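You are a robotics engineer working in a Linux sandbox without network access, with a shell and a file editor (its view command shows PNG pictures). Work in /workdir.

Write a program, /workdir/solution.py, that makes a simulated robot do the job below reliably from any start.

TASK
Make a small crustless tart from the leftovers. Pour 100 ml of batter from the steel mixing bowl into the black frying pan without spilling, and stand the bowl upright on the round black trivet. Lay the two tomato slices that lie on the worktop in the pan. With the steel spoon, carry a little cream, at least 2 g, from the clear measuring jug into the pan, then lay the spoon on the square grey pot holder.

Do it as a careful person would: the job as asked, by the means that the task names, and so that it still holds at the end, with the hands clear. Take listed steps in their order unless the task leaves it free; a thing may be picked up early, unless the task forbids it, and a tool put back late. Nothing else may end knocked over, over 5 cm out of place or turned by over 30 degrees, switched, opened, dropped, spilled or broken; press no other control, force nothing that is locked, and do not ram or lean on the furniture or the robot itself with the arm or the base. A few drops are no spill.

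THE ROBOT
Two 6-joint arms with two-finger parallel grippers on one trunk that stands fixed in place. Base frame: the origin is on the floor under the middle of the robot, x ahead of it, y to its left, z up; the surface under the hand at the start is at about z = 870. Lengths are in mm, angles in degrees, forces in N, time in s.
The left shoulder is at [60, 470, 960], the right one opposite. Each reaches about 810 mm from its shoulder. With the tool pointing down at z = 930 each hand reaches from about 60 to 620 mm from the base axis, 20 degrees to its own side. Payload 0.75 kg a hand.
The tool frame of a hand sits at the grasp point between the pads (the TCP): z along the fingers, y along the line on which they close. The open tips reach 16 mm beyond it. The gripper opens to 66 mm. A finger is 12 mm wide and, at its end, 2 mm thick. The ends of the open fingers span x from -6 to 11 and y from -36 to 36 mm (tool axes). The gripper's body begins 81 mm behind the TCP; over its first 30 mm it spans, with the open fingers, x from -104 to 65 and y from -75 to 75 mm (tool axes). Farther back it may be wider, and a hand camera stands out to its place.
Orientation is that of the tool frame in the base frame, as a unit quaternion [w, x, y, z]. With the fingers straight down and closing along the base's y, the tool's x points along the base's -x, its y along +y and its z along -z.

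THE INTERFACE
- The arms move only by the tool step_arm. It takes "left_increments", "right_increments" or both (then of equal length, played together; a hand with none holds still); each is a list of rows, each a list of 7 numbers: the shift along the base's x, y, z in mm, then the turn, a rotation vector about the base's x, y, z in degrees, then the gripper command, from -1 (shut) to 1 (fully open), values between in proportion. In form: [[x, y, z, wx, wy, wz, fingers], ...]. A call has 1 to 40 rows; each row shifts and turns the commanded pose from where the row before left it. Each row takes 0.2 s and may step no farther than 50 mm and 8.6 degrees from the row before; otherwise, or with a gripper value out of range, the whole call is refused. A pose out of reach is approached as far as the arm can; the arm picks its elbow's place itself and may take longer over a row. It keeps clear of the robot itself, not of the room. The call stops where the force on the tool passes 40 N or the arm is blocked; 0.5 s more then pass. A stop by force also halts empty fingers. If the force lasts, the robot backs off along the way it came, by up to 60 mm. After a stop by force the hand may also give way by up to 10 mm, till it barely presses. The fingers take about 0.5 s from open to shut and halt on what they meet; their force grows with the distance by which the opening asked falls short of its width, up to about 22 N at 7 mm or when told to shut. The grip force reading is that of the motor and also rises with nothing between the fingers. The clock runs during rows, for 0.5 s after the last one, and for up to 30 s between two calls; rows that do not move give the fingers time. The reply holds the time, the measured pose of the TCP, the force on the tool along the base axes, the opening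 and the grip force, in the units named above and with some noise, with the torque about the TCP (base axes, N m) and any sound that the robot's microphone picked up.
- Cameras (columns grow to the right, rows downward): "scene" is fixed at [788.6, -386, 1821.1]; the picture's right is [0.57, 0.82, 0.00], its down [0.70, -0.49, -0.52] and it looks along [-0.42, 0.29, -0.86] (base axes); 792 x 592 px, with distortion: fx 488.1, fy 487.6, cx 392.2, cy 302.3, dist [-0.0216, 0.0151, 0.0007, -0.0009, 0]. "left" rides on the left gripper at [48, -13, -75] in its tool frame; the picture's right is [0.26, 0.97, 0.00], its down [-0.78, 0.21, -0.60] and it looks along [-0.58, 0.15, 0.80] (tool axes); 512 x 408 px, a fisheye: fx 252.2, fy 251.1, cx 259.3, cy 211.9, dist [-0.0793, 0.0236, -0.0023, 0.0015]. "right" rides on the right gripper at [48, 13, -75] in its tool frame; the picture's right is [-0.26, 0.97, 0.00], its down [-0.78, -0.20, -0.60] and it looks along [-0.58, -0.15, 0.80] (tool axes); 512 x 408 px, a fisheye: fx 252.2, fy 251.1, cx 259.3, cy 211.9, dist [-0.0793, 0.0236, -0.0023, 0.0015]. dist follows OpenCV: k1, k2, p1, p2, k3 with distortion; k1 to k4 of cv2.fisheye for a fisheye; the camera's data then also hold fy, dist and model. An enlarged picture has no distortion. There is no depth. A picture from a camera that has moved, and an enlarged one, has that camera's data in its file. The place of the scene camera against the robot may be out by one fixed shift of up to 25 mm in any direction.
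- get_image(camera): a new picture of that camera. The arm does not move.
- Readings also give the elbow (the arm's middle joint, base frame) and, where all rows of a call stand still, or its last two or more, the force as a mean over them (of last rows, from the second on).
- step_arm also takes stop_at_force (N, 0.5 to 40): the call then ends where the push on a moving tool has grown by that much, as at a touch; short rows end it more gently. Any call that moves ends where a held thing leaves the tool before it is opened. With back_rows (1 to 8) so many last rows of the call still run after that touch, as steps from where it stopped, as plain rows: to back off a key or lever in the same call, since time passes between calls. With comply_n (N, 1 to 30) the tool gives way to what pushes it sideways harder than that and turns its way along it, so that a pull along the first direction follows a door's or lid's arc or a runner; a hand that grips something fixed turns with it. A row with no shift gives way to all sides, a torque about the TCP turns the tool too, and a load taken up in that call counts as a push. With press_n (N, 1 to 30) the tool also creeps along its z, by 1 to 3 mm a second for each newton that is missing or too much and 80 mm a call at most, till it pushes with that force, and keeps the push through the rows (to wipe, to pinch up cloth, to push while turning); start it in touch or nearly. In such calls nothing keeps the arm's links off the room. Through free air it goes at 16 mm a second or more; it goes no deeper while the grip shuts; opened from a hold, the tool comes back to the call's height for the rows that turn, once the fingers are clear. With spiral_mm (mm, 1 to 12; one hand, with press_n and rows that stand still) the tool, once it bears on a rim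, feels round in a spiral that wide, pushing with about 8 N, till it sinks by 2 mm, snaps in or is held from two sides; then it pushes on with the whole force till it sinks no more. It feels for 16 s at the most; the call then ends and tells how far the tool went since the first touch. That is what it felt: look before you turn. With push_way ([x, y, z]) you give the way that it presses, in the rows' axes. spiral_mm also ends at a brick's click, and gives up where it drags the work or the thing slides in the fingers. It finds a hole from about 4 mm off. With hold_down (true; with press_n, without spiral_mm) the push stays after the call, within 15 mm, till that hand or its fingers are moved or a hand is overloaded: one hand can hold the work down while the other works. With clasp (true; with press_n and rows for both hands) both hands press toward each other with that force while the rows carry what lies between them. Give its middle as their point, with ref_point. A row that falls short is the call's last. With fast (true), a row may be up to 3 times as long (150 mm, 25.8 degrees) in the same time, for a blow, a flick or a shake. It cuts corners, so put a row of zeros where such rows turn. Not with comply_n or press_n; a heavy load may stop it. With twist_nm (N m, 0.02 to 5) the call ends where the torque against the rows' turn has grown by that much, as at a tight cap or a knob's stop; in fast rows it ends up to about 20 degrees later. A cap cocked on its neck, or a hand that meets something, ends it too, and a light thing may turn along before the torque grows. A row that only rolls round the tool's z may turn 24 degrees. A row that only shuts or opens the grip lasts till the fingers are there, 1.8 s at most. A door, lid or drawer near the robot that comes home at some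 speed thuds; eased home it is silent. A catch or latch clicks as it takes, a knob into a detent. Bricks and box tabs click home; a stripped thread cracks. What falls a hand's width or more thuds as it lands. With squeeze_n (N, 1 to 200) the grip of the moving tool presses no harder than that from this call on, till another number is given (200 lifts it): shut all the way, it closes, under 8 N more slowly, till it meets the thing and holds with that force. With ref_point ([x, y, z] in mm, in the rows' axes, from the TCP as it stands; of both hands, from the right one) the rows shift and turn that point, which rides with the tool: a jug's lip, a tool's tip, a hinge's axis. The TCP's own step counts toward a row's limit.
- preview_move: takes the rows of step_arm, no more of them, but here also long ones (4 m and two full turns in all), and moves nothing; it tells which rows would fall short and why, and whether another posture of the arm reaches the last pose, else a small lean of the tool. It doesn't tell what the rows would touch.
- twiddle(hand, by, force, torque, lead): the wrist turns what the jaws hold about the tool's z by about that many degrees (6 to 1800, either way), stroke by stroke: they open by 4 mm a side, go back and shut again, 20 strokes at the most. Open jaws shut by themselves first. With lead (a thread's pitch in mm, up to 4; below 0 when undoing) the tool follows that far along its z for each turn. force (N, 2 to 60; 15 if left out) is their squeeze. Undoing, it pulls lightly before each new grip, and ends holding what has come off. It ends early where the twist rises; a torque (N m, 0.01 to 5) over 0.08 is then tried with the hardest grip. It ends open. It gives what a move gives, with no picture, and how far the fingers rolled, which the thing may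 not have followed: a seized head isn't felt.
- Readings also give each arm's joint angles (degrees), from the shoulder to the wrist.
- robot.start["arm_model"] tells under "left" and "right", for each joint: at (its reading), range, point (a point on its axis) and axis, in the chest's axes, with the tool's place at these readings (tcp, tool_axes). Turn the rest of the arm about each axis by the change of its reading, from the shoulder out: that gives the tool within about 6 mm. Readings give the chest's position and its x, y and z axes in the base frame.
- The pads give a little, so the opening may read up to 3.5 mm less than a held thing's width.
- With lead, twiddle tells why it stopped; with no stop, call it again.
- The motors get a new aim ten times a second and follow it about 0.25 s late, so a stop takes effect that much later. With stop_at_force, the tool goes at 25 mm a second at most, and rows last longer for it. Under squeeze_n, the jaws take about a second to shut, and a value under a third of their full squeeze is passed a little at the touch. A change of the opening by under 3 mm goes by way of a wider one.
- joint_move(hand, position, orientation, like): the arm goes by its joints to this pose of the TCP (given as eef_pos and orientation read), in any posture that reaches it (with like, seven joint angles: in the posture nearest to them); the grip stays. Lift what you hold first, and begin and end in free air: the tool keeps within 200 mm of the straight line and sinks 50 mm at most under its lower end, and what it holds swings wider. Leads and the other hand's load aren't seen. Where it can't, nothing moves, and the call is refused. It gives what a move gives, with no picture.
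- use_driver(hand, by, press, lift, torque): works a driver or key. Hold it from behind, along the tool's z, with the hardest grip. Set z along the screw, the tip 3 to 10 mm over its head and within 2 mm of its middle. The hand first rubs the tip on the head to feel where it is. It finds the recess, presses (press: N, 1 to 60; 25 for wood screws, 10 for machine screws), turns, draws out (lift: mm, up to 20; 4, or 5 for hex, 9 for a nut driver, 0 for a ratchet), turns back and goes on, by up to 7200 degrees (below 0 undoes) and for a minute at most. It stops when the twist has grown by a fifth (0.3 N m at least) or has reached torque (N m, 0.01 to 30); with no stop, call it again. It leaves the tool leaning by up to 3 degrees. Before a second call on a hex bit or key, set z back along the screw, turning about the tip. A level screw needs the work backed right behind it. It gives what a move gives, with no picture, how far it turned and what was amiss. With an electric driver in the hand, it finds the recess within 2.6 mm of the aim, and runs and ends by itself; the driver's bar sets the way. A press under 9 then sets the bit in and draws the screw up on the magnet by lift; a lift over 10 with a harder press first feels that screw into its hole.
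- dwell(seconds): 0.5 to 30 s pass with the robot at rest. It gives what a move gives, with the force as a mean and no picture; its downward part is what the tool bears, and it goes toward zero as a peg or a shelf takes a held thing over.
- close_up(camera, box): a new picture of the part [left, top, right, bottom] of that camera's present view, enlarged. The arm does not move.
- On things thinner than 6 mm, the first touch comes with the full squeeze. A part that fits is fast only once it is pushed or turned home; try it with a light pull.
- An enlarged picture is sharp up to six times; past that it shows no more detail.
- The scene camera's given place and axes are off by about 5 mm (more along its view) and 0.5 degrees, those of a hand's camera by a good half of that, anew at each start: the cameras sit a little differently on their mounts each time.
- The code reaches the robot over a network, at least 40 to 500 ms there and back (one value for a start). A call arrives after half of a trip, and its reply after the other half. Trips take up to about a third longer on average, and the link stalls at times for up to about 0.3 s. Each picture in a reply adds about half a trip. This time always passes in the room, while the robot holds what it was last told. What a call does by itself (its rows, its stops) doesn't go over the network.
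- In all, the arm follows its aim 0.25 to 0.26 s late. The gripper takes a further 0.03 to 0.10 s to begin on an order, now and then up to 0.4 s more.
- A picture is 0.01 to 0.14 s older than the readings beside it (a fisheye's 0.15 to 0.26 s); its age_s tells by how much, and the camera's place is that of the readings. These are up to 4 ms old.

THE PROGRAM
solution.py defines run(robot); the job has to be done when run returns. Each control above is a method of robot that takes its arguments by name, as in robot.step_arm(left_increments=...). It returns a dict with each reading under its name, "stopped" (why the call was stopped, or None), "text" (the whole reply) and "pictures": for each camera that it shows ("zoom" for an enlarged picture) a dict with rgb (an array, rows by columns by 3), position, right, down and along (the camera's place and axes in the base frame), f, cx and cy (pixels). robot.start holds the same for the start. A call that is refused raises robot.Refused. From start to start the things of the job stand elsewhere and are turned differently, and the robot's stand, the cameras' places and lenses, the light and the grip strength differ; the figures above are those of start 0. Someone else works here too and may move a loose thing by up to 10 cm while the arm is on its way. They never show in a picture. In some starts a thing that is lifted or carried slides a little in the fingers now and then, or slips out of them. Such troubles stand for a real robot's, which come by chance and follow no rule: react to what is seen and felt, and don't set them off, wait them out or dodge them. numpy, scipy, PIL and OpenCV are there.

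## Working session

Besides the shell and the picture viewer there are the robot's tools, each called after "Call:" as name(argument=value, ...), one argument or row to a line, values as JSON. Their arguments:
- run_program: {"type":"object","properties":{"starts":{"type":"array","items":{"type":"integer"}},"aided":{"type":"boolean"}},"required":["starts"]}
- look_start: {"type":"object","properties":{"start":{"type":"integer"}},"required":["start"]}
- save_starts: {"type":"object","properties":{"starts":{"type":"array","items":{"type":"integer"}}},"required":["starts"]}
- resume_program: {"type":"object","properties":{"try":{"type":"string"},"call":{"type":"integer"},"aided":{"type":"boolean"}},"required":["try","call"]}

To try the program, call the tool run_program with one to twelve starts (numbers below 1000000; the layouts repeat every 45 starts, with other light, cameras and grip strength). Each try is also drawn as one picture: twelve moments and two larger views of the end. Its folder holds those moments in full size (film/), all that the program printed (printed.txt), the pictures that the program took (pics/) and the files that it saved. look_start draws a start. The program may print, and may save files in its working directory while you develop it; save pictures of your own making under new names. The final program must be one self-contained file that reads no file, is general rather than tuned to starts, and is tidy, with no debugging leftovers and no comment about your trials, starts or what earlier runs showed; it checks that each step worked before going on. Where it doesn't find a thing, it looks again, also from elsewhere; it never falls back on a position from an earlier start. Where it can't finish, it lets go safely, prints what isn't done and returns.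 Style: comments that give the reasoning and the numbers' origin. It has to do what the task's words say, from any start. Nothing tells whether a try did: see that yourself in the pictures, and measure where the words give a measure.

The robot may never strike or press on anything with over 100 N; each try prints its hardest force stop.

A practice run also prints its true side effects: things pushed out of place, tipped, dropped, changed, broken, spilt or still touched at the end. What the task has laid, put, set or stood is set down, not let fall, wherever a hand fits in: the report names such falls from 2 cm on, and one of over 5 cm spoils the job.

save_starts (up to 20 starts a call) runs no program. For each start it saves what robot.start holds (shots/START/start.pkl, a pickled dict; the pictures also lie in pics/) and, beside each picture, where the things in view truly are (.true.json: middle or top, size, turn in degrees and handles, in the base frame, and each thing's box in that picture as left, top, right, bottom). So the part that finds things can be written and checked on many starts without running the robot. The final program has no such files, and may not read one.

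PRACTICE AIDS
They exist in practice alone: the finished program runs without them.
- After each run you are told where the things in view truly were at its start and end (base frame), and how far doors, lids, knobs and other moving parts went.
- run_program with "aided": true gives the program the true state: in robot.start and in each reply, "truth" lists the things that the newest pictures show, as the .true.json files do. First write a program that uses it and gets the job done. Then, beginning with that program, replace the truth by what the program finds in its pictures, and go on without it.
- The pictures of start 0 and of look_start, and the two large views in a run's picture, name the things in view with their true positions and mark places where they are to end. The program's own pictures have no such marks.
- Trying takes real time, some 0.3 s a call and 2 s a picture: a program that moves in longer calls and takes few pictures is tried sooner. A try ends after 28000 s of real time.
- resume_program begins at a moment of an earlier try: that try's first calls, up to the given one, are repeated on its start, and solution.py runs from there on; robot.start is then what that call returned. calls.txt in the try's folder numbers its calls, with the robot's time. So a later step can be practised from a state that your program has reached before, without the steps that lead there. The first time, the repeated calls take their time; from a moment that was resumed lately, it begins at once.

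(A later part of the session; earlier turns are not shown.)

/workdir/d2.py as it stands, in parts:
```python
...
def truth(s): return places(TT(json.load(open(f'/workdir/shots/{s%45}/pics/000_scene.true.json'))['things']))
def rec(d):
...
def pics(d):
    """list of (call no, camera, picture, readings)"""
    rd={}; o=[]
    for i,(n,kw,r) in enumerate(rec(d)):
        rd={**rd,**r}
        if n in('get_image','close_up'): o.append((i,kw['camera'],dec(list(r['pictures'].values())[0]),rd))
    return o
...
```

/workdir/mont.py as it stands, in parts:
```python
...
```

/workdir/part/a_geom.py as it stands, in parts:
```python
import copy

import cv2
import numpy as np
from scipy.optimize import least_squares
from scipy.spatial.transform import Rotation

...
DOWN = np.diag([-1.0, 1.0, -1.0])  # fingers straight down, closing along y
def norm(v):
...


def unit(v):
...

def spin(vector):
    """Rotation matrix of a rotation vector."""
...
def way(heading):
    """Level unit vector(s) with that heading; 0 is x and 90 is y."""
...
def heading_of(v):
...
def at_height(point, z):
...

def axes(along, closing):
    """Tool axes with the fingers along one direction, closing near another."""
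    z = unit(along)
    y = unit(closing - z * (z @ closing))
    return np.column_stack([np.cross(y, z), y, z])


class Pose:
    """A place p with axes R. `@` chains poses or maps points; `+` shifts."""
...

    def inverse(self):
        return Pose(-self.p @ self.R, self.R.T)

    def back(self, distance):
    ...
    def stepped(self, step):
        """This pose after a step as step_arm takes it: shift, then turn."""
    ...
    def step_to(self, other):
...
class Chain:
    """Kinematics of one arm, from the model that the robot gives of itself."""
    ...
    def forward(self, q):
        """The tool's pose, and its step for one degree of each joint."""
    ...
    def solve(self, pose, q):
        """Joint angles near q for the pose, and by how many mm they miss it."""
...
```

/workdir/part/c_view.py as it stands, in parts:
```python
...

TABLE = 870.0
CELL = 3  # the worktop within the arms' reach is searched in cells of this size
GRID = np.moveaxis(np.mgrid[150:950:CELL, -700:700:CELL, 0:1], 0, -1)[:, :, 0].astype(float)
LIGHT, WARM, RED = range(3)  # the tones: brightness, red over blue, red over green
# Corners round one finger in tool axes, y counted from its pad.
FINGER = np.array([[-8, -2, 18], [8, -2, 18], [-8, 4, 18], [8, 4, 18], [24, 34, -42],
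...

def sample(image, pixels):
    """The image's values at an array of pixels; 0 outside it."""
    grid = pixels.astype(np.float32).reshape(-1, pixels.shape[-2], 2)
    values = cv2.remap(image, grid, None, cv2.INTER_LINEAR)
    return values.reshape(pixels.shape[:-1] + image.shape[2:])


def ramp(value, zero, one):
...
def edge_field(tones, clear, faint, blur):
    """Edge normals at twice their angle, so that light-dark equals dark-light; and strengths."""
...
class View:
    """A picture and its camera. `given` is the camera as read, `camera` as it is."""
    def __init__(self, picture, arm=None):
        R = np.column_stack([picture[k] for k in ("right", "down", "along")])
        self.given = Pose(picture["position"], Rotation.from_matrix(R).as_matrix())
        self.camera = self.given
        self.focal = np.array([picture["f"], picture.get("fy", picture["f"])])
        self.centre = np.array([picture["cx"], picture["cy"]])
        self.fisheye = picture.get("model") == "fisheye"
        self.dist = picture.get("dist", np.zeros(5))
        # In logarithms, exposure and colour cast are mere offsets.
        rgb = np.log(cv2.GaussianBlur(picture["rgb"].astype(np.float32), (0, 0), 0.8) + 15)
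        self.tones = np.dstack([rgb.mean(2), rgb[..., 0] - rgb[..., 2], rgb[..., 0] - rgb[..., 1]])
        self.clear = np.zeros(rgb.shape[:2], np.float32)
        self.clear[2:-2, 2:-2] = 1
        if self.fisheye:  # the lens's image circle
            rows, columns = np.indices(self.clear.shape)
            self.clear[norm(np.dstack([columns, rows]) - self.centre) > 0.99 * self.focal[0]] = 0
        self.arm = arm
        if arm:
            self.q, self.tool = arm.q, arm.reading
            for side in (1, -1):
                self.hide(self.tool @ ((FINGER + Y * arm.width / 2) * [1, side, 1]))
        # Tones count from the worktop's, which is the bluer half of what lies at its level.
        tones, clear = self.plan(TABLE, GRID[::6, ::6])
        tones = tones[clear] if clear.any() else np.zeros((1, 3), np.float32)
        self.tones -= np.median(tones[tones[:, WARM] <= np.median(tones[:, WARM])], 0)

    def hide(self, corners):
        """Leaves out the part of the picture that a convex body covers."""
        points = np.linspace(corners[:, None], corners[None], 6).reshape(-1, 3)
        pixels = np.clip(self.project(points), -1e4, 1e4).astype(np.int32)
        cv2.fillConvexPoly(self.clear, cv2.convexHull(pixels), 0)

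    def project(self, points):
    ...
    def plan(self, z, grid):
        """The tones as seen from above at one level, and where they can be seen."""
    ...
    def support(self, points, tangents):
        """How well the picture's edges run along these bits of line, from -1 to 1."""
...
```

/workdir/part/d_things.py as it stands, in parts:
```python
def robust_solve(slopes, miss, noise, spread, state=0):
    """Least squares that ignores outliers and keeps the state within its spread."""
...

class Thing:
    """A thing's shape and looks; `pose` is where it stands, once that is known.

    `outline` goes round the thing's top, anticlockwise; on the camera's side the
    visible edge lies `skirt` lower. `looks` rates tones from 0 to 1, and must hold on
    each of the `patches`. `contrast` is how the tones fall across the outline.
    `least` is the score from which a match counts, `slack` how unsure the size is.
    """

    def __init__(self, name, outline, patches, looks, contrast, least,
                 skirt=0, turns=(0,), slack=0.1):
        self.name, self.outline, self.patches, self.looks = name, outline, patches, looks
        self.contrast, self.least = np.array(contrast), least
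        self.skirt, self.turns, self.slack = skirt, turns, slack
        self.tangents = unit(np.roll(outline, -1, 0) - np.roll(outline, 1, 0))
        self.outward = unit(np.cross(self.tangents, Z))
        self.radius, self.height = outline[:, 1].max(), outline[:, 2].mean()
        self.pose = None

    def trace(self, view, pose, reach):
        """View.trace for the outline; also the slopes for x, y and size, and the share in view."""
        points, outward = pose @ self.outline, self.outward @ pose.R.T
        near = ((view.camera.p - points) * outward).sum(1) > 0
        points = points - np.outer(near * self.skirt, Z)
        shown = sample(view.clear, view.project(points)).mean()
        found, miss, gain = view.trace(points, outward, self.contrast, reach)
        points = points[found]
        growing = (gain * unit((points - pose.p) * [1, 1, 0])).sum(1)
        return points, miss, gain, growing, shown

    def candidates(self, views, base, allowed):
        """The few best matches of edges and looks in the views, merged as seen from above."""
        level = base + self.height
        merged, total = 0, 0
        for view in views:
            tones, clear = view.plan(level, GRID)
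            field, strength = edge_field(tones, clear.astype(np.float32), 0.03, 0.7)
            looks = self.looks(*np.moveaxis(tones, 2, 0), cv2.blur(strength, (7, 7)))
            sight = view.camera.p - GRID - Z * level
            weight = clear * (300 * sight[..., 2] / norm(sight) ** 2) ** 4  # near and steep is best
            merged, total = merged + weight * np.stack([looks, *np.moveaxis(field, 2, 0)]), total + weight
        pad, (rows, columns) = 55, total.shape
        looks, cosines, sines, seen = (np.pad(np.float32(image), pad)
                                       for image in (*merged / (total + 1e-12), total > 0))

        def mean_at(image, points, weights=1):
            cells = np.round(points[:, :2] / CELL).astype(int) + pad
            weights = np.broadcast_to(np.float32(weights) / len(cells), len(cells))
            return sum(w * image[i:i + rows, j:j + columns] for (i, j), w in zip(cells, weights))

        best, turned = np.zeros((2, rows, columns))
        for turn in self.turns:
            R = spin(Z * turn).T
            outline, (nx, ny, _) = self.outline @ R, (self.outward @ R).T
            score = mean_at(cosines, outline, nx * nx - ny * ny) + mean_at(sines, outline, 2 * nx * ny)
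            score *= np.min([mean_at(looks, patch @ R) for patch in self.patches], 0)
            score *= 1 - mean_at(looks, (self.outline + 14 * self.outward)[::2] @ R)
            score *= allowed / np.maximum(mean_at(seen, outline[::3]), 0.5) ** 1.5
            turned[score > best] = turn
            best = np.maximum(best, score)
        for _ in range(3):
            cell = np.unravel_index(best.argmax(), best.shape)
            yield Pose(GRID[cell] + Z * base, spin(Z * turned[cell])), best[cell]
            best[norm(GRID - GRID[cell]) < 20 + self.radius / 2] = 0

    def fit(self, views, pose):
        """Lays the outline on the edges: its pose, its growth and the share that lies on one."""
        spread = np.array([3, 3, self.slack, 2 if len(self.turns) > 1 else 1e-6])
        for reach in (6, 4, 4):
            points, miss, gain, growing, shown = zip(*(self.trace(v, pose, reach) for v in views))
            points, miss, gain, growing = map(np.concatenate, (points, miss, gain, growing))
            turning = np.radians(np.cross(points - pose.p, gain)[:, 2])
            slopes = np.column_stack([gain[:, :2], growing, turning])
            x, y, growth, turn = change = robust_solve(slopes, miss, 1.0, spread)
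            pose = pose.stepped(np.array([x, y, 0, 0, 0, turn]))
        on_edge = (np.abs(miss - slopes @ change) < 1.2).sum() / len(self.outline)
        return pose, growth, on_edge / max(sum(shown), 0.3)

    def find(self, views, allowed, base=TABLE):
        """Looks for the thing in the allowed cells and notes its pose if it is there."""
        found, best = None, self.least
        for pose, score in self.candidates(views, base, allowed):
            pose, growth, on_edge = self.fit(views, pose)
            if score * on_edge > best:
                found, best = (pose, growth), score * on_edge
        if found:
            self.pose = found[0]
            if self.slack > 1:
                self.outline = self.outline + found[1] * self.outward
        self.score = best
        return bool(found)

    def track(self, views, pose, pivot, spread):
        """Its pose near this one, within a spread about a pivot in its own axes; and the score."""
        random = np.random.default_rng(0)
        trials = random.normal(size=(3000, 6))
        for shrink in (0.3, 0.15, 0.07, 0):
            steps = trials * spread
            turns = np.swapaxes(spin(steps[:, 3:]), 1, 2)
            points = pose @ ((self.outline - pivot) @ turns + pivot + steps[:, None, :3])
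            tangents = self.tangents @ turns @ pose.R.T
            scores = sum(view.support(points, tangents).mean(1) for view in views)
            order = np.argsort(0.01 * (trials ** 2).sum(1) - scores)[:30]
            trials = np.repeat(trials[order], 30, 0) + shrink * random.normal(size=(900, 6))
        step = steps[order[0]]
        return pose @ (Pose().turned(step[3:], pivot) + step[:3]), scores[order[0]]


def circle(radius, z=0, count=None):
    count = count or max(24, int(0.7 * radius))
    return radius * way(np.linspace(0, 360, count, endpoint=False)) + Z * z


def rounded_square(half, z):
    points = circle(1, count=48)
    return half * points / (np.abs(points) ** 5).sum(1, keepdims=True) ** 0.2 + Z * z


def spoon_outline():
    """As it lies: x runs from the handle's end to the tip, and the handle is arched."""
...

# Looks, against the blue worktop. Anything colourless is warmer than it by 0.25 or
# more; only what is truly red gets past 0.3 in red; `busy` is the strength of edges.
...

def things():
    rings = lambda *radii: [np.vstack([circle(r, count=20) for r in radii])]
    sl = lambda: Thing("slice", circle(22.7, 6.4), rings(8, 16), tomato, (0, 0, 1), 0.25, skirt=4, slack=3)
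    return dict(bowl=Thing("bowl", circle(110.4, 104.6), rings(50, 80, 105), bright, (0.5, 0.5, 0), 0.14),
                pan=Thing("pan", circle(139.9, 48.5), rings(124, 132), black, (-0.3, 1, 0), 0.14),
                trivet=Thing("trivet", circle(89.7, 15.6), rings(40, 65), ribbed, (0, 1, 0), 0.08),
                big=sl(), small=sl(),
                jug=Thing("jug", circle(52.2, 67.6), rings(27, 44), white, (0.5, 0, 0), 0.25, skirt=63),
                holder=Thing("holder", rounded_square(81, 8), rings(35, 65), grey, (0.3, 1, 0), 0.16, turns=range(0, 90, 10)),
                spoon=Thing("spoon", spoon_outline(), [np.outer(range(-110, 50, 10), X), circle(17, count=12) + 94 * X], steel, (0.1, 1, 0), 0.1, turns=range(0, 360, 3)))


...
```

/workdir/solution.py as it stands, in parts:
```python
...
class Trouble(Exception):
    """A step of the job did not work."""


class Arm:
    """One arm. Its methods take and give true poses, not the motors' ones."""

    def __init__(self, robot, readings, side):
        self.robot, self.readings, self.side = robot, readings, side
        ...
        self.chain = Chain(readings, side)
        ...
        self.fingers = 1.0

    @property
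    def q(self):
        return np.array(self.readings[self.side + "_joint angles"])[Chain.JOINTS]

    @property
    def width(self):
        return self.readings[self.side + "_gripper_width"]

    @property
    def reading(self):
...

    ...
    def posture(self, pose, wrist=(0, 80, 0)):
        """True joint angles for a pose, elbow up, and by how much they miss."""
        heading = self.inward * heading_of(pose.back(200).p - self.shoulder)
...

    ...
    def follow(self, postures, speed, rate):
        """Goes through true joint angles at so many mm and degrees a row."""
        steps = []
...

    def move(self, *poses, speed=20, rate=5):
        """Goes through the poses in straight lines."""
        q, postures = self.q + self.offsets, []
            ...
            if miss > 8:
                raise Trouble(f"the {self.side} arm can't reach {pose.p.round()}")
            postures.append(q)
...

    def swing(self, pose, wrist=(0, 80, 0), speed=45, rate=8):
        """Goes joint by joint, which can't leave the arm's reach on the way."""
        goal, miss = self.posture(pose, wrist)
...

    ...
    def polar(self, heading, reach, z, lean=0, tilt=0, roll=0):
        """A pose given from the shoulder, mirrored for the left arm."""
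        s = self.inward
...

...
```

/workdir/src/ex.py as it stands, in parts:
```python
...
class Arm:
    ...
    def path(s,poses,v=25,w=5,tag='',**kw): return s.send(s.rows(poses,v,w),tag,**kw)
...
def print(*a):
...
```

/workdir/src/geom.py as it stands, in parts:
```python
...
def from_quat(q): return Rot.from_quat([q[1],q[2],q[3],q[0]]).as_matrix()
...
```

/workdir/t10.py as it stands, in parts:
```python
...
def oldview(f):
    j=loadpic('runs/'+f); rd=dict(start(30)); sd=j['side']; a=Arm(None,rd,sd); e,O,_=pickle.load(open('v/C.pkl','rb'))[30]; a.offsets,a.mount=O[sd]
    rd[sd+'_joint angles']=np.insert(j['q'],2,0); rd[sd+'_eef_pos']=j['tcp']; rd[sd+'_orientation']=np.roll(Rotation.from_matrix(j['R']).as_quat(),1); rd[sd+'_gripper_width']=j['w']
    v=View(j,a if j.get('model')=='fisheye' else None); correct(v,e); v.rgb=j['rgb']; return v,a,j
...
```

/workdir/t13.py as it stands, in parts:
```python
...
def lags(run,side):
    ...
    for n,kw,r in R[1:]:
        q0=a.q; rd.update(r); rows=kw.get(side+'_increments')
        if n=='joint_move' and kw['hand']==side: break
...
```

```bash
cd /workdir; mkdir -p old; cp -r part old/part0; python - <<'E'
import re
s=open('part/a_geom.py').read()
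s=s.replace('''import copy

import cv2
import numpy as np
from scipy.optimize import least_squares
''','''"""Makes a small crustless tart: batter, two tomato slices and a little cream.

The arms first look over the worktop, which finds the things and also tells by how
much the joints' readings and the cameras' places are off. Then:

1. The right hand pinches the bowl's rim and pours in portions. Between them its
   camera gauges what is left in the bowl. It stands the bowl on the trivet.
2. Each slice is pinched across its edge and laid in the pan.
3. The left hand picks the spoon up and passes it to the right. The cream lies too
   deep in the jug for a level spoon, so the left hand tips the jug toward the pan
   while the right one scoops. The jug goes back to its place, and the spoon by way
   of the left hand to the pot holder.

Sizes and shapes of things are measured ones; all places come from the pictures.
"""

import cv2
import numpy as np
''')
s=s.replace('''def axes(along, closing):''','''def apart(a, b):
    """Distance as seen from above."""
    return norm((a - b)[..., :2])


def leaning(heading, lean, roll=0):
    """Tool axes with the fingers pointing down, and by `lean` toward the heading."""
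    return spin(Z * heading) @ spin(-Y * lean) @ spin(Z * roll) @ DOWN


def block(xs, ys, zs):
    """The corners of a box."""
    return np.array([[x, y, z] for x in xs for y in ys for z in zs], float)


def axes(along, closing):''')
s=s.replace('''    def inverse(self):''','''    @property
    def heading(self):
        return heading_of(self.x)

    @property
    def tilt(self):
        return np.degrees(np.arctan2(norm(self.z[:2]), self.z[2]))

    def inverse(self):''')
open('part/a_geom.py','w').write(s)

s=open('part/c_view.py').read()
a=s.index('# Corners round one finger'); b=s.index('\n\ndef sample')
s=s[:a]+s[b:]
s=s.replace('TABLE = 870.0\n','')
s=s.replace('''            for side in (1, -1):
                self.hide(self.tool @ ((FINGER + Y * arm.width / 2) * [1, side, 1]))
''','''            for finger in hand_blocks(arm.width)[:2]:
                self.hide(self.tool @ finger)
''')
s=s.replace('''        self.arm = arm
''','''        self.whole, self.arm = self.clear.copy(), arm
''')
s=s.replace('''        pixels = np.clip(self.project(points), -1e4, 1e4).astype(np.int32)
        cv2.fillConvexPoly(self.clear, cv2.convexHull(pixels), 0)
''','''        points = points[unit(points - self.camera.p) @ self.camera.z > 0.1]  # those in front
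        if len(points):
            pixels = np.clip(self.project(points), -1e4, 1e4).astype(np.int32)
            cv2.fillConvexPoly(self.clear, cv2.convexHull(pixels), 0)
''')
open('part/c_view.py','w').write(s)
E
cat > part/b_arm.py <<'E'


# ---------------------------------------------------------------------------
# Arms
# ---------------------------------------------------------------------------

TABLE = 870.0
HIGH = TABLE + 210  # hands travel at this height; the jug, 145 mm, is the tallest thing
WRIST = 200  # the wrist's middle lies this far behind the TCP
STRETCH = 606  # and at most this far from the shoulder
STILL = np.zeros(6)
# Corners round one finger in tool axes, y counted from its pad.
FINGER = np.array([[-8, -2, 18], [8, -2, 18], [-8, 4, 18], [8, 4, 18], [24, 34, -42],
                   [-20, 34, -42], [34, 40, -50], [30, -2, -60], [-30, -2, -60],
                   [34, 44, -80], [-40, 44, -80], [-45, -8, -80]], float)


class Trouble(Exception):
    """A step of the job did not work."""


def hand_blocks(opening):
    """Convex blocks round a hand, in tool axes: the fingers, their rail, the camera's mount."""
    finger = FINGER + Y * opening / 2
    return [finger, finger * [1, -1, 1], block((-45, 35), (-75, 75), (-81, -111)),
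            block((-104, 65), (-35, 35), (-81, -130))]


class Arm:
    """One arm. Its methods take and give true poses, not the motors' ones."""

    def __init__(self, robot, readings, side):
        self.robot, self.readings, self.side = robot, readings, side
        self.inward = 1 if side == "right" else -1  # sign of a turn to the middle
        self.chain = Chain(readings, side)
        self.shoulder = self.chain.shoulder
        self.offsets = STILL  # true joint angles less the readings
        self.mount = STILL  # the camera's slip on its mount, in tool axes
        self.trim = STILL  # added to the commands against sag and friction
        self.command = self.reading  # rows count from the last command
        self.fingers = 1.0
        self.load, self.hold = None, None  # the thing held, and the hand's pose in its axes

    @property
    def q(self):
        return np.array(self.readings[self.side + "_joint angles"])[Chain.JOINTS]

    @property
    def width(self):
        return self.readings[self.side + "_gripper_width"]

    @property
    def reading(self):
        w, x, y, z = self.readings[self.side + "_orientation"]
        R = Rotation.from_quat([x, y, z, w]).as_matrix()
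        return Pose(self.readings[self.side + "_eef_pos"], R)

    @property
    def pose(self):
        read, true = (self.chain.forward(self.q + o)[0] for o in (0, self.offsets))
        return true @ read.inverse() @ self.reading

    @property
    def held(self):
        """The pose of the thing held."""
        return self.pose @ self.hold.inverse()

    def blocks(self):
        """Convex blocks round the whole arm, whose links are up to 70 mm thick."""
        tool, cube = self.pose, block(*[(-35, 35)] * 3)
        joints = [self.shoulder, self.readings[self.side + "_elbow"],
                  tool.back(WRIST).p, tool.back(130).p]
        links = [np.vstack([cube + a, cube + b]) for a, b in zip(joints, joints[1:])]
        return links + [tool @ corners for corners in hand_blocks(self.width)]

    def bearing(self, point):
        return heading_of(point - self.shoulder)

    def polar(self, heading, reach, z, lean=0, tilt=0, roll=0):
        """A pose given from the shoulder, mirrored for the left arm."""
        s = self.inward
        R = spin(Z * s * heading) @ spin(-Y * lean) @ spin(X * s * tilt) @ spin(Z * s * roll)
        return Pose(at_height(self.shoulder + reach * way(s * heading), z), R @ DOWN)

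    def drawn_in(self, pose, spare=20):
        """The pose, shifted level toward the shoulder till the arm has reach to spare."""
        wrist = pose.back(WRIST).p - self.shoulder
        excess = norm(wrist[:2]) - np.sqrt(max((STRETCH - spare) ** 2 - wrist[2] ** 2, 0))
        return pose + -max(excess, 0) * way(heading_of(wrist))

    def posture(self, pose, wrist=(0, 80, 0)):
        """True joint angles for a pose, elbow up, and by how much they miss."""
        heading = self.inward * self.bearing(pose.back(WRIST).p)
        return self.chain.solve(pose, np.array([heading, 10, 80, *wrist], float))

    def reaches(self, *poses, wrist=(0, 80, 0)):
        return all(norm(self.drawn_in(pose, 12).p - pose.p) + self.posture(pose, wrist)[1] < 1
                   for pose in poses)

    def send(self, steps, **options):
        """Runs the steps as rows."""
        rows = [[*map(float, step), self.fingers] for step in steps]
        for first in range(0, len(rows), 40):
            options[self.side + "_increments"] = rows[first:first + 40]
            self.note(self.robot.step_arm(**options))

    def note(self, reply):
        self.readings.update(reply)
        if reply["stopped"]:
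            self.command, self.trim = self.reading, STILL
            raise Trouble(f"the {self.side} arm was stopped: {reply['stopped']}")

    def follow(self, postures, speed, rate):
        """Goes through true joint angles at so many mm and degrees a row."""
        steps = []
        for q in postures:
            target = self.drawn_in(self.chain.forward(q - self.offsets)[0].stepped(self.trim), 3)
            step = self.command.step_to(target)
            count = int(max(norm(step[:3]) / speed, norm(step[3:]) / rate)) + 1
            steps += [step / count] * count
            self.command = target
        self.send(steps)

    def move(self, *poses, speed=20, rate=5):
        """Goes through the poses in straight lines."""
        q, postures = self.q + self.offsets, []
        for pose in poses:
            q, miss = self.chain.solve(pose, q)
            if miss > 8:
                raise Trouble(f"the {self.side} arm can't reach {pose.p.round()}")
            postures.append(q)
        self.follow(postures, speed, rate)

    def swing(self, pose, wrist=(0, 80, 0), speed=40, rate=8):
        """Goes joint by joint, which can't leave the arm's reach on the way."""
        def glide(goal):
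            q = self.q + self.offsets
            self.follow(np.linspace(q, goal, int(np.abs(goal - q).max() / 15) + 2)[1:], speed, rate)

        goal, miss = self.posture(pose, wrist)
        if miss > 8:
            raise Trouble(f"the {self.side} arm can't reach {pose.p.round()}")
        self.trim = STILL
        if self.q[4] * goal[4] < 0:
            # Rows can't bend the wrist the other way; do that high up, where it is nearly straight.
            before, after = (np.array([60, -25, 110, 0, 20 * np.sign(q[4]), -90]) for q in (self.q, goal))
            glide(before)
            target = self.chain.forward(after - self.offsets)[0]
            x, y, z, w = Rotation.from_matrix(target.R).as_quat().tolist()
            self.note(self.robot.joint_move(
                hand=self.side, position=target.p.tolist(), orientation=[w, x, y, z],
                like=np.insert(after - self.offsets, 2, 0).tolist()))
            self.command = target
        glide(goal)

    def settle(self, pose, within=2, speed=20, rate=5):
        """Goes to the pose, and trims away what the soft joints leave undone."""
        self.move(pose, speed=speed, rate=rate)
        most = np.repeat([40, 7], 3)  # a little more than the sag under the full bowl
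        for _ in range(5):
            error = self.pose.step_to(pose)
            if norm(error[:3]) < within and norm(error[3:]) < 1 + within / 4:
                break
            self.trim = np.clip(self.trim + error, -most, most)
            self.move(pose, speed=10)

    def shift(self, vector, speed=12):
        """Shifts the command, and so keeps whatever push the hand has now."""
        self.trim = self.reading.step_to(self.command)
        self.move(self.drawn_in(self.pose + vector, 3), speed=speed)

    def relax(self):
        """Stops pushing, so that the hand won't jump when it opens or shuts."""
        self.trim = STILL
        self.move(self.pose + -Z, speed=10)

    def touch_down(self, pose):
        """Sinks till the hand or its load rests on something, at about this pose."""
        self.settle(pose + 13 * Z, within=2.5, speed=6)
        for _ in range(14):
            before = self.pose.p
            self.shift(np.clip((pose.p - before) * [0.5, 0.5, 0], -3, 3) - 4 * Z)
            now, push = self.pose.p[2], self.reading.p[2] - self.command.p[2]
            # Friction also holds the hand up, but not against a command 22 mm (30 N) lower.
            if push > 22 or (before[2] - now < 1 and now < pose.p[2] + 7):
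                return self.relax()
        raise Trouble(f"nothing bears the {self.side} hand up at {pose.p.round()}")

    def rise(self, z=HIGH, speed=20):
        if self.pose.p[2] < z - 15:
            self.trim = STILL
            self.move(self.drawn_in(Pose(at_height(self.pose.p, z), self.pose.R)), speed=speed)

    def travel(self, pose, speed=40):
        """Goes to a pose near the worktop, over whatever stands on the way."""
        if norm(self.pose.step_to(pose) * np.repeat([1, 2], 3)) > 25:
            self.rise()
            above = Pose(at_height(pose.p, max(HIGH, pose.p[2] + 30)), pose.R)
            self.swing(self.drawn_in(above), speed=speed, rate=speed / 5)
        self.settle(pose, within=3, speed=15)

    def park(self):
        """Goes where the arm hides none of the worktop."""
        self.rise()
        self.swing(self.polar(90, 250, 1120, 10))

    def grip(self, opening, **options):
        self.fingers = float(np.clip(opening / 33 - 1, -1, 1))  # 66 mm is fully open
        self.send([STILL], **options)

    def take(self, thing, hold, widths, **options):
        """Shuts on a thing, which has to be between these two widths."""
        if not options:
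            self.grip(widths[1] + 4)  # nearly shut first, so as not to knock it
        self.grip(0, **options)
        if not widths[0] < self.width < widths[1]:
            raise Trouble(f"the {self.side} hand shut to {self.width} mm, not on the {thing.name}")
        self.load, self.hold = thing, hold

    def release(self, opening):
        self.load = None
        self.grip(min(self.width + 8, opening), squeeze_n=200)  # gently at first
        self.grip(opening)
E
python - <<'E'
s=open('/workdir/part/d_things.py').read()
a=s.index('class Thing:'); head=s[:a]
looks=s[s.index('# Looks, against the blue'):s.index('def things():')]
shapes=s[s.index('def circle('):s.index('# Looks, against the blue')]
body='''class Thing:
    """A thing's shape and looks; `pose` is where it stands, once that is known.

    `outline` goes round the thing's top, anticlockwise. `looks` rates tones from 0 to 1,
    and must hold on each of the `patches`. `contrast` is how the tones fall across the
    outline. `least` is the score from which a match counts.
    """

    skirt = 0  # on the camera's side, the visible edge lies this much lower
    turns = (0,)  # the headings to try
    slack = 0.1  # how unsure the size is
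    pose = None

    def __init__(self):
        self.tangents = unit(np.roll(self.outline, -1, 0) - np.roll(self.outline, 1, 0))
        self.outward = unit(np.cross(self.tangents, Z))
        self.radius, self.height = self.outline[:, 1].max(), self.outline[:, 2].mean()

    def posts(self):
        """Upright cylinders that enclose it: the middle of the top, and the radius."""
        return [(self.pose @ (Z * self.height), self.radius)]

    def trace(self, view, pose, reach):
        """View.trace for the outline: points, misses, slopes for shift and growth, share in view."""
        points, outward = pose @ self.outline, self.outward @ pose.R.T
        near = ((view.camera.p - points) * outward).sum(1) > 0
        points = points - np.outer(near * self.skirt, Z)
        shown = sample(view.clear, view.project(points)).mean()
        found, miss, gain = view.trace(points, outward, np.array(self.contrast), reach)
        points = points[found]
        growing = (gain * unit((points - pose.p) * [1, 1, 0])).sum(1)
        return points, miss, gain, growing, shown

    def candidates(self, views, base, allowed):
        """The few best matches of edges and looks in the views, merged as seen from above."""
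        pad = int(norm(self.outline[:, :2]).max() + 20) // CELL
        window = tuple(slice(max(i.min() - pad, 0), i.max() + pad) for i in np.nonzero(allowed))
        grid, level, merged, total = GRID[window], base + self.height, 0, 0
        for view in views:
            tones, clear = view.plan(level, grid)
            field, strength = edge_field(tones, clear.astype(np.float32), 0.03, 0.7)
            looks = self.looks(*np.moveaxis(tones, 2, 0), cv2.blur(strength, (7, 7)))
            sight = view.camera.p - grid - Z * level
            weight = clear * (300 * sight[..., 2] / norm(sight) ** 2) ** 4  # near and steep is best
            merged = merged + weight * np.stack([looks, *np.moveaxis(field, 2, 0)])
            total = total + weight
        rows, columns = total.shape
        looks, cosines, sines, seen = (np.pad(np.float32(image), pad)
                                       for image in (*merged / (total + 1e-12), total > 0))

        def mean_at(image, points, weights=1):
            cells = np.round(points[:, :2] / CELL).astype(int) + pad
            weights = np.broadcast_to(np.float32(weights) / len(cells), len(cells))
            return sum(w * image[i:i + rows, j:j + columns] for (i, j), w in zip(cells, weights))

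        best, turned = np.zeros((2, rows, columns))
        for turn in self.turns:
            R = spin(Z * turn).T
            outline, (nx, ny, _) = self.outline @ R, (self.outward @ R).T
            score = mean_at(cosines, outline, nx * nx - ny * ny) + mean_at(sines, outline, 2 * nx * ny)
            score *= np.min([mean_at(looks, patch @ R) for patch in self.patches], 0)
            score *= 1 - mean_at(looks, (self.outline + 14 * self.outward)[::2] @ R)
            score *= allowed[window] / np.maximum(mean_at(seen, outline[::3]), 0.5) ** 1.5
            turned[score > best] = turn
            best = np.maximum(best, score)
        for _ in range(3):
            cell = np.unravel_index(best.argmax(), best.shape)
            yield Pose(grid[cell] + Z * base, spin(Z * turned[cell])), best[cell]
            best[norm(grid - grid[cell]) < 20 + self.radius / 2] = 0

''' + s[s.index('    def fit(self'):s.index('    def find(self')] + '''    def match(self, views, allowed, base):
        """The best match in the allowed cells: its score, pose and growth."""
        matches = []
        for pose, score in self.candidates(views, base, allowed):
            pose, growth, on_edge = self.fit(views, pose)
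            matches.append((score * on_edge, pose, growth))
        return max(matches, key=lambda match: match[0])

    def find(self, views, allowed, base=TABLE):
        """Looks for the thing in the allowed cells and notes its pose if it is there."""
        if not allowed.any():
            return False
        score, pose, growth = self.match(views, allowed, base)
        if score > self.least:
            self.pose = pose
            if self.slack > 1:
                self.outline = self.outline + growth * self.outward
        return score > self.least

''' + s[s.index('    def track(self'):s.index('def circle(')]
kinds='''# Looks are rated against the blue worktop. Anything colourless is warmer than it by 0.25 or
# more; only what is truly red gets past 0.3 in red; `busy` is the strength of edges.

class Bowl(Thing):
    name, least, contrast = "mixing bowl", 0.14, (0.5, 0.5, 0)
    outline, patches = circle(110.4, 104.6), [rings(50, 80, 105)]
    FLANGE = 103.4, 101.2  # radius and height of the rim's inner edge
    # Low down, where the batter lies, the bowl is a cone: this wide at this height, where
    # it holds so many ml, and widening by so much for each mm.
    RADIUS, HEIGHT, VOLUME, FLARE = 55.0, 11.2, 52.0, 1.07

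    def looks(self, light, warm, red, busy):
        return ramp(warm, 0.1, 0.25) * ramp(light, 0.1, 0.4) * ramp(red, 0.3, 0.2)

    def pool(self, pose, radius, rays):
        """The edge of the level batter in a bowl that leans a little."""
        rise = -(rays @ pose.R[2]) / pose.R[2, 2]
        edge = radius * (rays + np.outer(rise, Z)) / (1 - self.FLARE * rise)[:, None]
        return pose @ (edge + Z * (self.HEIGHT + (radius - self.RADIUS) / self.FLARE))

    def gauge(self, view):
        """The ml of batter and the bowl's pose, from the camera of the hand that holds it.

        The pool's radius tells the volume, and the rim tells how far away the pool is.
        """
        tool, pose, rays = view.arm.pose, view.arm.held, circle(1, count=80)
        # Of the rim, the camera sees the part by the fingers and a bit of the far side.
        outer = way(np.r_[np.linspace(-42, 28, 70), np.linspace(195, 240, 10)])
        inner = way(np.linspace(-25, 28, 80))

        def slipped(state):
            return pose.turned(tool.R @ state[3:6], tool.p) + tool.R @ state[:3]

        def edges(state):
            now = slipped(state)
            return np.array([self.pool(now, state[6], rays),
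                             now @ (self.radius * outer + Z * self.height),
                             now @ (self.FLANGE[0] * inner + Z * self.FLANGE[1])])

        # The steel mirrors the pool, so search for the pool before following any edge.
        swings = [np.array([0, 0, 0, a, 0, b]) for a in np.arange(-9, 9.1) for b in np.arange(-12, 12.1)]
        radii = np.arange(47, 76.0)
        pools = np.array([self.pool(slipped(s), radii[:, None, None], rays[::3]) for s in swings])
        scores = view.support(pools, np.cross(Z, rays[::3] @ pose.R.T)).mean(2)
        swing, radius = np.unravel_index(scores.argmax(), scores.shape)
        # The bowl can swing about the fingers and slide along them, but hardly across.
        state, spread = np.r_[swings[swing], radii[radius]], np.array([1, 2, 6, 4, 4, 6, 1e3])
        for reach in (14, 14, 10, 8, 5, 3, 3, 3):
            lines, slopes, misses = edges(state), [], []
            moves = np.stack([edges(state + 0.1 * e) - lines for e in np.eye(7)], -1) / 0.1
            for line, move, outward, most in zip(lines, moves, (rays, outer, inner), (5, 14, 14)):
                found, miss, gain = view.trace(line, outward @ pose.R.T, None, min(reach, most))
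                slopes.append(np.einsum("ni,nij->nj", gain, move[found]))
                misses.append(miss)
            state += robust_solve(np.vstack(slopes), np.concatenate(misses), reach / 4, spread, state)
        if min((np.abs(miss) < 1.2).sum() for miss in misses) < 25:  # of 80 points each
            return None, pose
        cone = np.pi * (state[6] ** 3 - self.RADIUS ** 3) / (3 * self.FLARE)
        return self.VOLUME + cone / 1000, slipped(state)


class Pan(Thing):
    name, least, contrast = "frying pan", 0.14, (-0.3, 1, 0)
    outline, patches = circle(139.9, 48.5), [rings(124, 132)]
    FLOOR = TABLE + 5

    def looks(self, light, warm, red, busy):
        return ramp(warm, 0.08, 0.2) * ramp(light, 0.5, 0.25) * ramp(red, 0.3, 0.2)


class Trivet(Thing):
    name, least, contrast = "trivet", 0.09, (0, 1, 0)
    outline, patches = circle(89.7, 15.6), [rings(40, 65)]
    TOP = TABLE + 18

    def looks(self, light, warm, red, busy):
        return ramp(busy, 0.04, 0.1) * ramp(light, 0.5, 0.25)


class Slice(Thing):
    name, least, contrast, skirt, slack = "tomato slice", 0.22, (0, 0, 1), 4, 3
    outline, patches = circle(22.7, 6.4), [rings(8, 16)]

    def looks(self, light, warm, red, busy):
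        return ramp(red, 0.15, 0.35)


class Holder(Thing):
    name, least, contrast, turns = "pot holder", 0.16, (0.3, 1, 0), range(0, 90, 10)
    outline, patches = rounded_square(81, 8), [rings(35, 65)]
    TOP = TABLE + 12

    def looks(self, light, warm, red, busy):
        return ramp(warm, 0.1, 0.2) * ramp(light, 0.1, 0.3) * ramp(red, 0.3, 0.2)


class Spoon(Thing):
    name, least, contrast, turns = "spoon", 0.07, (0.1, 1, 0), range(0, 360, 3)
    outline = spoon_outline()
    patches = [np.outer(range(-110, 50, 10), X), circle(17, count=12) + 94 * X]
    TIP, BOTTOM, ARCH = np.array([[134, 0, 15], [102, 0, 0], [18, 0, 19]], float)

    def looks(self, light, warm, red, busy):
        return ramp(warm, 0.12, 0.27) * ramp(busy, 0.03, 0.08) * ramp(red, 0.3, 0.2)

    def posts(self):
        return [(point, 3) for point in self.pose @ self.outline]


class Jug(Thing):
    """The jug is clear, so it is found by the cream in it. Its x points to its handle."""

    name, least, contrast, skirt = "measuring jug", 0.22, (0.5, 0, 0), 63
    outline, patches = circle(52.2, 67.6), [rings(27, 44)]

    def looks(self, light, warm, red, busy):
        return ramp(light, 0.4, 0.7) * ramp(red, 0.3, 0.2)

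    def posts(self):
        return [(self.pose @ [0, 0, 145], 60), (self.pose @ [84, 0, 143], 20)]

    def match(self, views, allowed, base):
        score, pose, growth = super().match(views, allowed, base)
        if len(views) > 4:
            return score, Pose(pose.p, spin(Z * self.handle(views, pose.p))), growth
        if self.pose is None:
            return score, pose, growth
        # A few views don't show the handle: they can only tell that the jug is still there.
        return score * (apart(pose.p, self.pose.p) < 12), Pose(pose.p, self.pose.R), growth

    def handle(self, views, place):
        """The heading at which edges run along the handle's bar, its top and its root."""
        lines = [np.linspace((r, y, 45), (r, y, 125), 10) for r in (90, 100) for y in (-9, 9)]
        lines += [np.linspace((64, y, 140), (95, y, 140), 6) for y in (-10, 10)]
        lines += [np.linspace((56, 23 * s, 145), (68, 5 * s, 145), 4) for s in (-1, 1)]
        tangents = np.vstack([unit(np.gradient(line, axis=0)) for line in lines])
        headings = np.arange(0, 360, 2)
        turns = np.swapaxes(spin(np.outer(headings, Z)), 1, 2)
        points = place + np.vstack(lines) @ turns
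        return headings[sum(view.support(points, tangents @ turns).mean(1) for view in views).argmax()]
'''
shapes=shapes.replace('def rounded_square','''def rings(*radii):
    return np.vstack([circle(radius, count=20) for radius in radii])


def rounded_square''')
open('/workdir/part/d_things.py','w').write(head+shapes+body+kinds)
E
cat > part/e_calib.py <<'E'


# ---------------------------------------------------------------------------
# The kitchen: what the robot knows of itself and of the things
# ---------------------------------------------------------------------------

# Poses for Arm.polar from which a hand sees its half of the worktop. They turn each
# joint widely, so that the error of each reading shows in the pictures.
LOOKOUTS = [(40, 330, 1200, 35, 0, 0), (25, 400, 1110, 20, 0, -30), (20, 420, 1130, 20, 30, 30),
            (30, 520, 1100, 20, 15, 70), (45, 540, 1100, 25, 0, -50), (65, 450, 1130, 25, -30, -30)]


class Kitchen:
    def __init__(self, robot):
        self.robot, self.readings = robot, dict(robot.start)
        self.right, self.left = self.arms = [Arm(robot, self.readings, s) for s in ("right", "left")]
        self.scene_error = STILL  # from the scene camera's given pose to its true one
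        self.bowl, self.pan, self.trivet, self.jug = Bowl(), Pan(), Trivet(), Jug()
        self.slices, self.holder, self.spoon = [Slice(), Slice()], Holder(), Spoon()
        self.round_things = [self.bowl, self.pan, self.trivet, self.jug, *self.slices]
        self.things = [*self.round_things, self.holder, self.spoon]

    def standing(self, but=None):
        """The things that stand at a known place."""
        return [t for t in self.things if t.pose and t not in (but, self.left.load, self.right.load)]

    def clearance(self, points, but=None):
        """The least gap between the points and the things."""
        return min((np.maximum(apart(points, top) - radius, points[:, 2] - top[2]).min()
                    for thing in self.standing(but) for top, radius in thing.posts()), default=np.inf)

    def correct(self, view):
        """Puts the view's camera where it truly is; returns that pose's slopes."""
        arm = view.arm
        if arm is None:
            view.camera = view.given.stepped(self.scene_error)
            return np.eye(6)
        tool, slopes = arm.chain.forward(view.q + arm.offsets)
        tool = tool @ arm.chain.forward(view.q)[0].inverse() @ view.tool
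        view.camera = tool @ (view.tool.inverse() @ view.given).stepped(arm.mount)
        slopes[:3] += np.radians(np.cross(slopes[3:].T, view.camera.p - tool.p)).T
        return np.hstack([slopes, np.kron(np.eye(2), tool.R)])

    def look(self, arm=None, whole=False):
        """A view from a hand or the scene camera; unless whole, less the arms and their loads."""
        camera = arm.side if arm else "scene"
        if arm:  # its picture is a quarter of a second older than its pose
            self.readings.update(self.robot.dwell(seconds=0.5))
        reply = self.robot.get_image(camera=camera)
        self.readings.update(reply)
        view = View(reply["pictures"][camera], arm)
        self.correct(view)
        for other in self.arms:
            for corners in other.blocks() if other is not arm else []:
                view.hide(corners)
            if other.load:
                outline = other.load.outline[::4]
                view.hide(other.held @ np.vstack([1.08 * outline, outline * [0.7, 0.7, 0]]))
        if whole:
            view.clear = view.whole
        return view

    def look_round(self, arm):
        views = []
        arm.rise()
        for lookout in LOOKOUTS:
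            arm.swing(arm.polar(*lookout))
            views.append(self.look(arm))
        arm.park()
        return views

    def cells(self, thing):
        """Where a thing may be: within reach of the arm that needs it, and not in another."""
        arms = [self.left] if thing in (self.jug, self.holder, self.spoon) else self.arms
        reach = 680 if thing in (self.holder, self.spoon, *self.slices) else 830
        allowed = np.any([apart(GRID, arm.shoulder) < reach for arm in arms], 0) & (GRID[..., 0] > 220)
        for other in self.standing(thing):
            allowed &= apart(GRID, other.pose.p) > other.radius + thing.radius / 2
        return allowed

    def spot(self, thing, views):
        """Finds a thing again within the 100 mm by which someone may have moved it."""
        return thing.pose and thing.find(views, self.cells(thing) & (apart(GRID, thing.pose.p) < 130))

    def locate(self, thing, *arms):
        """Finds a thing from where the cameras are, or else from elsewhere."""
        if self.spot(thing, [self.look(arm) for arm in (None, *arms)]):
            return
        views = []
        for arm in sorted(self.arms, key=lambda a: apart(a.shoulder, (thing.pose or Pose()).p)):
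            if not arm.load:
                views += self.look_round(arm) + [self.look()]
                if self.spot(thing, views) or thing.find(views, self.cells(thing)):
                    return
        raise Trouble(f"the {thing.name} can't be found")

    def survey(self):
        """Finds the things, and by them calibrates arms and cameras."""
        for thing in self.things:
            thing.pose = None
        for arm in self.arms:
            arm.park()
        views = self.look_round(self.right) + self.look_round(self.left) + [self.look()]
        marks = [thing for thing in self.round_things if thing.find(views[-1:], self.cells(thing))]
        if len(marks) < 3 or self.calibrate(views, marks) < 0.4:
            raise Trouble("the cameras don't agree on where the things are")
        for thing in self.things:
            if not self.spot(thing, views):
                thing.pose = None
                thing.find(views, self.cells(thing))

    def calibrate(self, views, marks):
        """Adjusts cameras, joint offsets and marks till the marks' outlines lie on their edges.

        Returns the share of outline points that do so, for the hand where it is smaller.
        """
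        # The unknowns with their likely sizes: the scene camera's pose; each arm's joint
        # offsets and camera mount; each mark's place and growth; the play in each view.
        sizes = {None: [15] * 3 + [0.5] * 3}
        sizes.update({arm: [1, 0.6, 0.6, 3, 1.5, 2] + [2] * 3 + [0.3] * 3 for arm in self.arms})
        sizes.update({mark: [50, 50, mark.slack] for mark in marks})
        sizes.update({view: [0.5] * 3 + [0.1] * 3 for view in views})
        spread, ends = np.concatenate([*sizes.values()]), np.cumsum([*map(len, sizes.values())])
        of = {key: slice(end - len(sizes[key]), end) for key, end in zip(sizes, ends)}
        state, first = np.zeros(len(spread)), {mark: (mark.pose, mark.outline) for mark in marks}

        def apply():
            self.scene_error = state[of[None]].copy()
            for arm in self.arms:
                arm.offsets, arm.mount = state[of[arm]].reshape(2, 6).copy()
            for mark, (pose, outline) in first.items():
                x, y, growth = state[of[mark]]
                mark.pose, mark.outline = pose + [x, y, 0], outline + growth * mark.outward

        # A joint that is 6 degrees off shifts a hand's picture by about 30 pixels.
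        for reach in (32, 32, 24, 16, 12, 8, 6, 4, 3, 3):
            apply()
            rows, misses, counts = [], [], {arm: np.full(2, 1e-6) for arm in (None, *self.arms)}
            for view in views:
                slopes = np.zeros((6, len(state)))
                slopes[:, of[view.arm]], slopes[:, of[view]] = self.correct(view), np.eye(6)
                view.camera = view.camera.stepped(state[of[view]])
                for mark in marks:
                    points, miss, gain, growing, shown = mark.trace(
                        view, mark.pose, reach if view.arm else min(reach, 4))
                    row = -np.hstack([gain, np.radians(np.cross(points - view.camera.p, gain))]) @ slopes
                    row[:, of[mark]] = np.column_stack([gain[:, :2], growing])
                    rows.append(row)
                    misses.append(miss)
                    counts[view.arm] += (np.abs(miss) < 1.2).sum(), shown * len(mark.outline)
            state += robust_solve(np.vstack(rows), np.concatenate(misses), reach / 4, spread, state)
        apply()
        return min(np.divide(*counts[arm]) for arm in self.arms)
E
python - <<'E'
import sys; sys.path.insert(0,'/workdir')
from d2 import *
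L=np.array([60,470]);R=np.array([60,-470])
T=[truth(s) for s in range(45)]
for k in ('big','small','spoon','holder','jug','trivet','pan','bowl'):
    d=np.array([[norm(t[k][:2]-L),norm(t[k][:2]-R)] for t in T if k in t]); print(k,len(d),d.min(0),d.max(0),d.min(1).max())
print([ (k,type(v).__name__) for k,v in rec('041_start0')[3][2].items()][:30])
E
```

```text
big 45 [561.4 359. ] [763.5 526.6] 526.6194071623263
small 45 [439.2 424. ] [664.6 665.5] 578.8022114677863
spoon 45 [391.2 678.3] [502.4 745.1] 502.4261139709997
holder 45 [247.9 927.5] [ 429.1 1070.3] 429.1393926226686
jug 45 [402.7 797.4] [536.2 877. ] 536.2098469815712
trivet 45 [892.  560.1] [1025.5  705.1] 705.0631177419508
pan 45 [622.4 615.2] [728.6 688.8] 688.8396039717809
bowl 45 [803.2 288.6] [951.  449.4] 449.44410108488466
[('stopped', 'NoneType'), ('text', 'str'), ('taken', 'str'), ('truth', 'list'), ('pictures', 'dict')]
```

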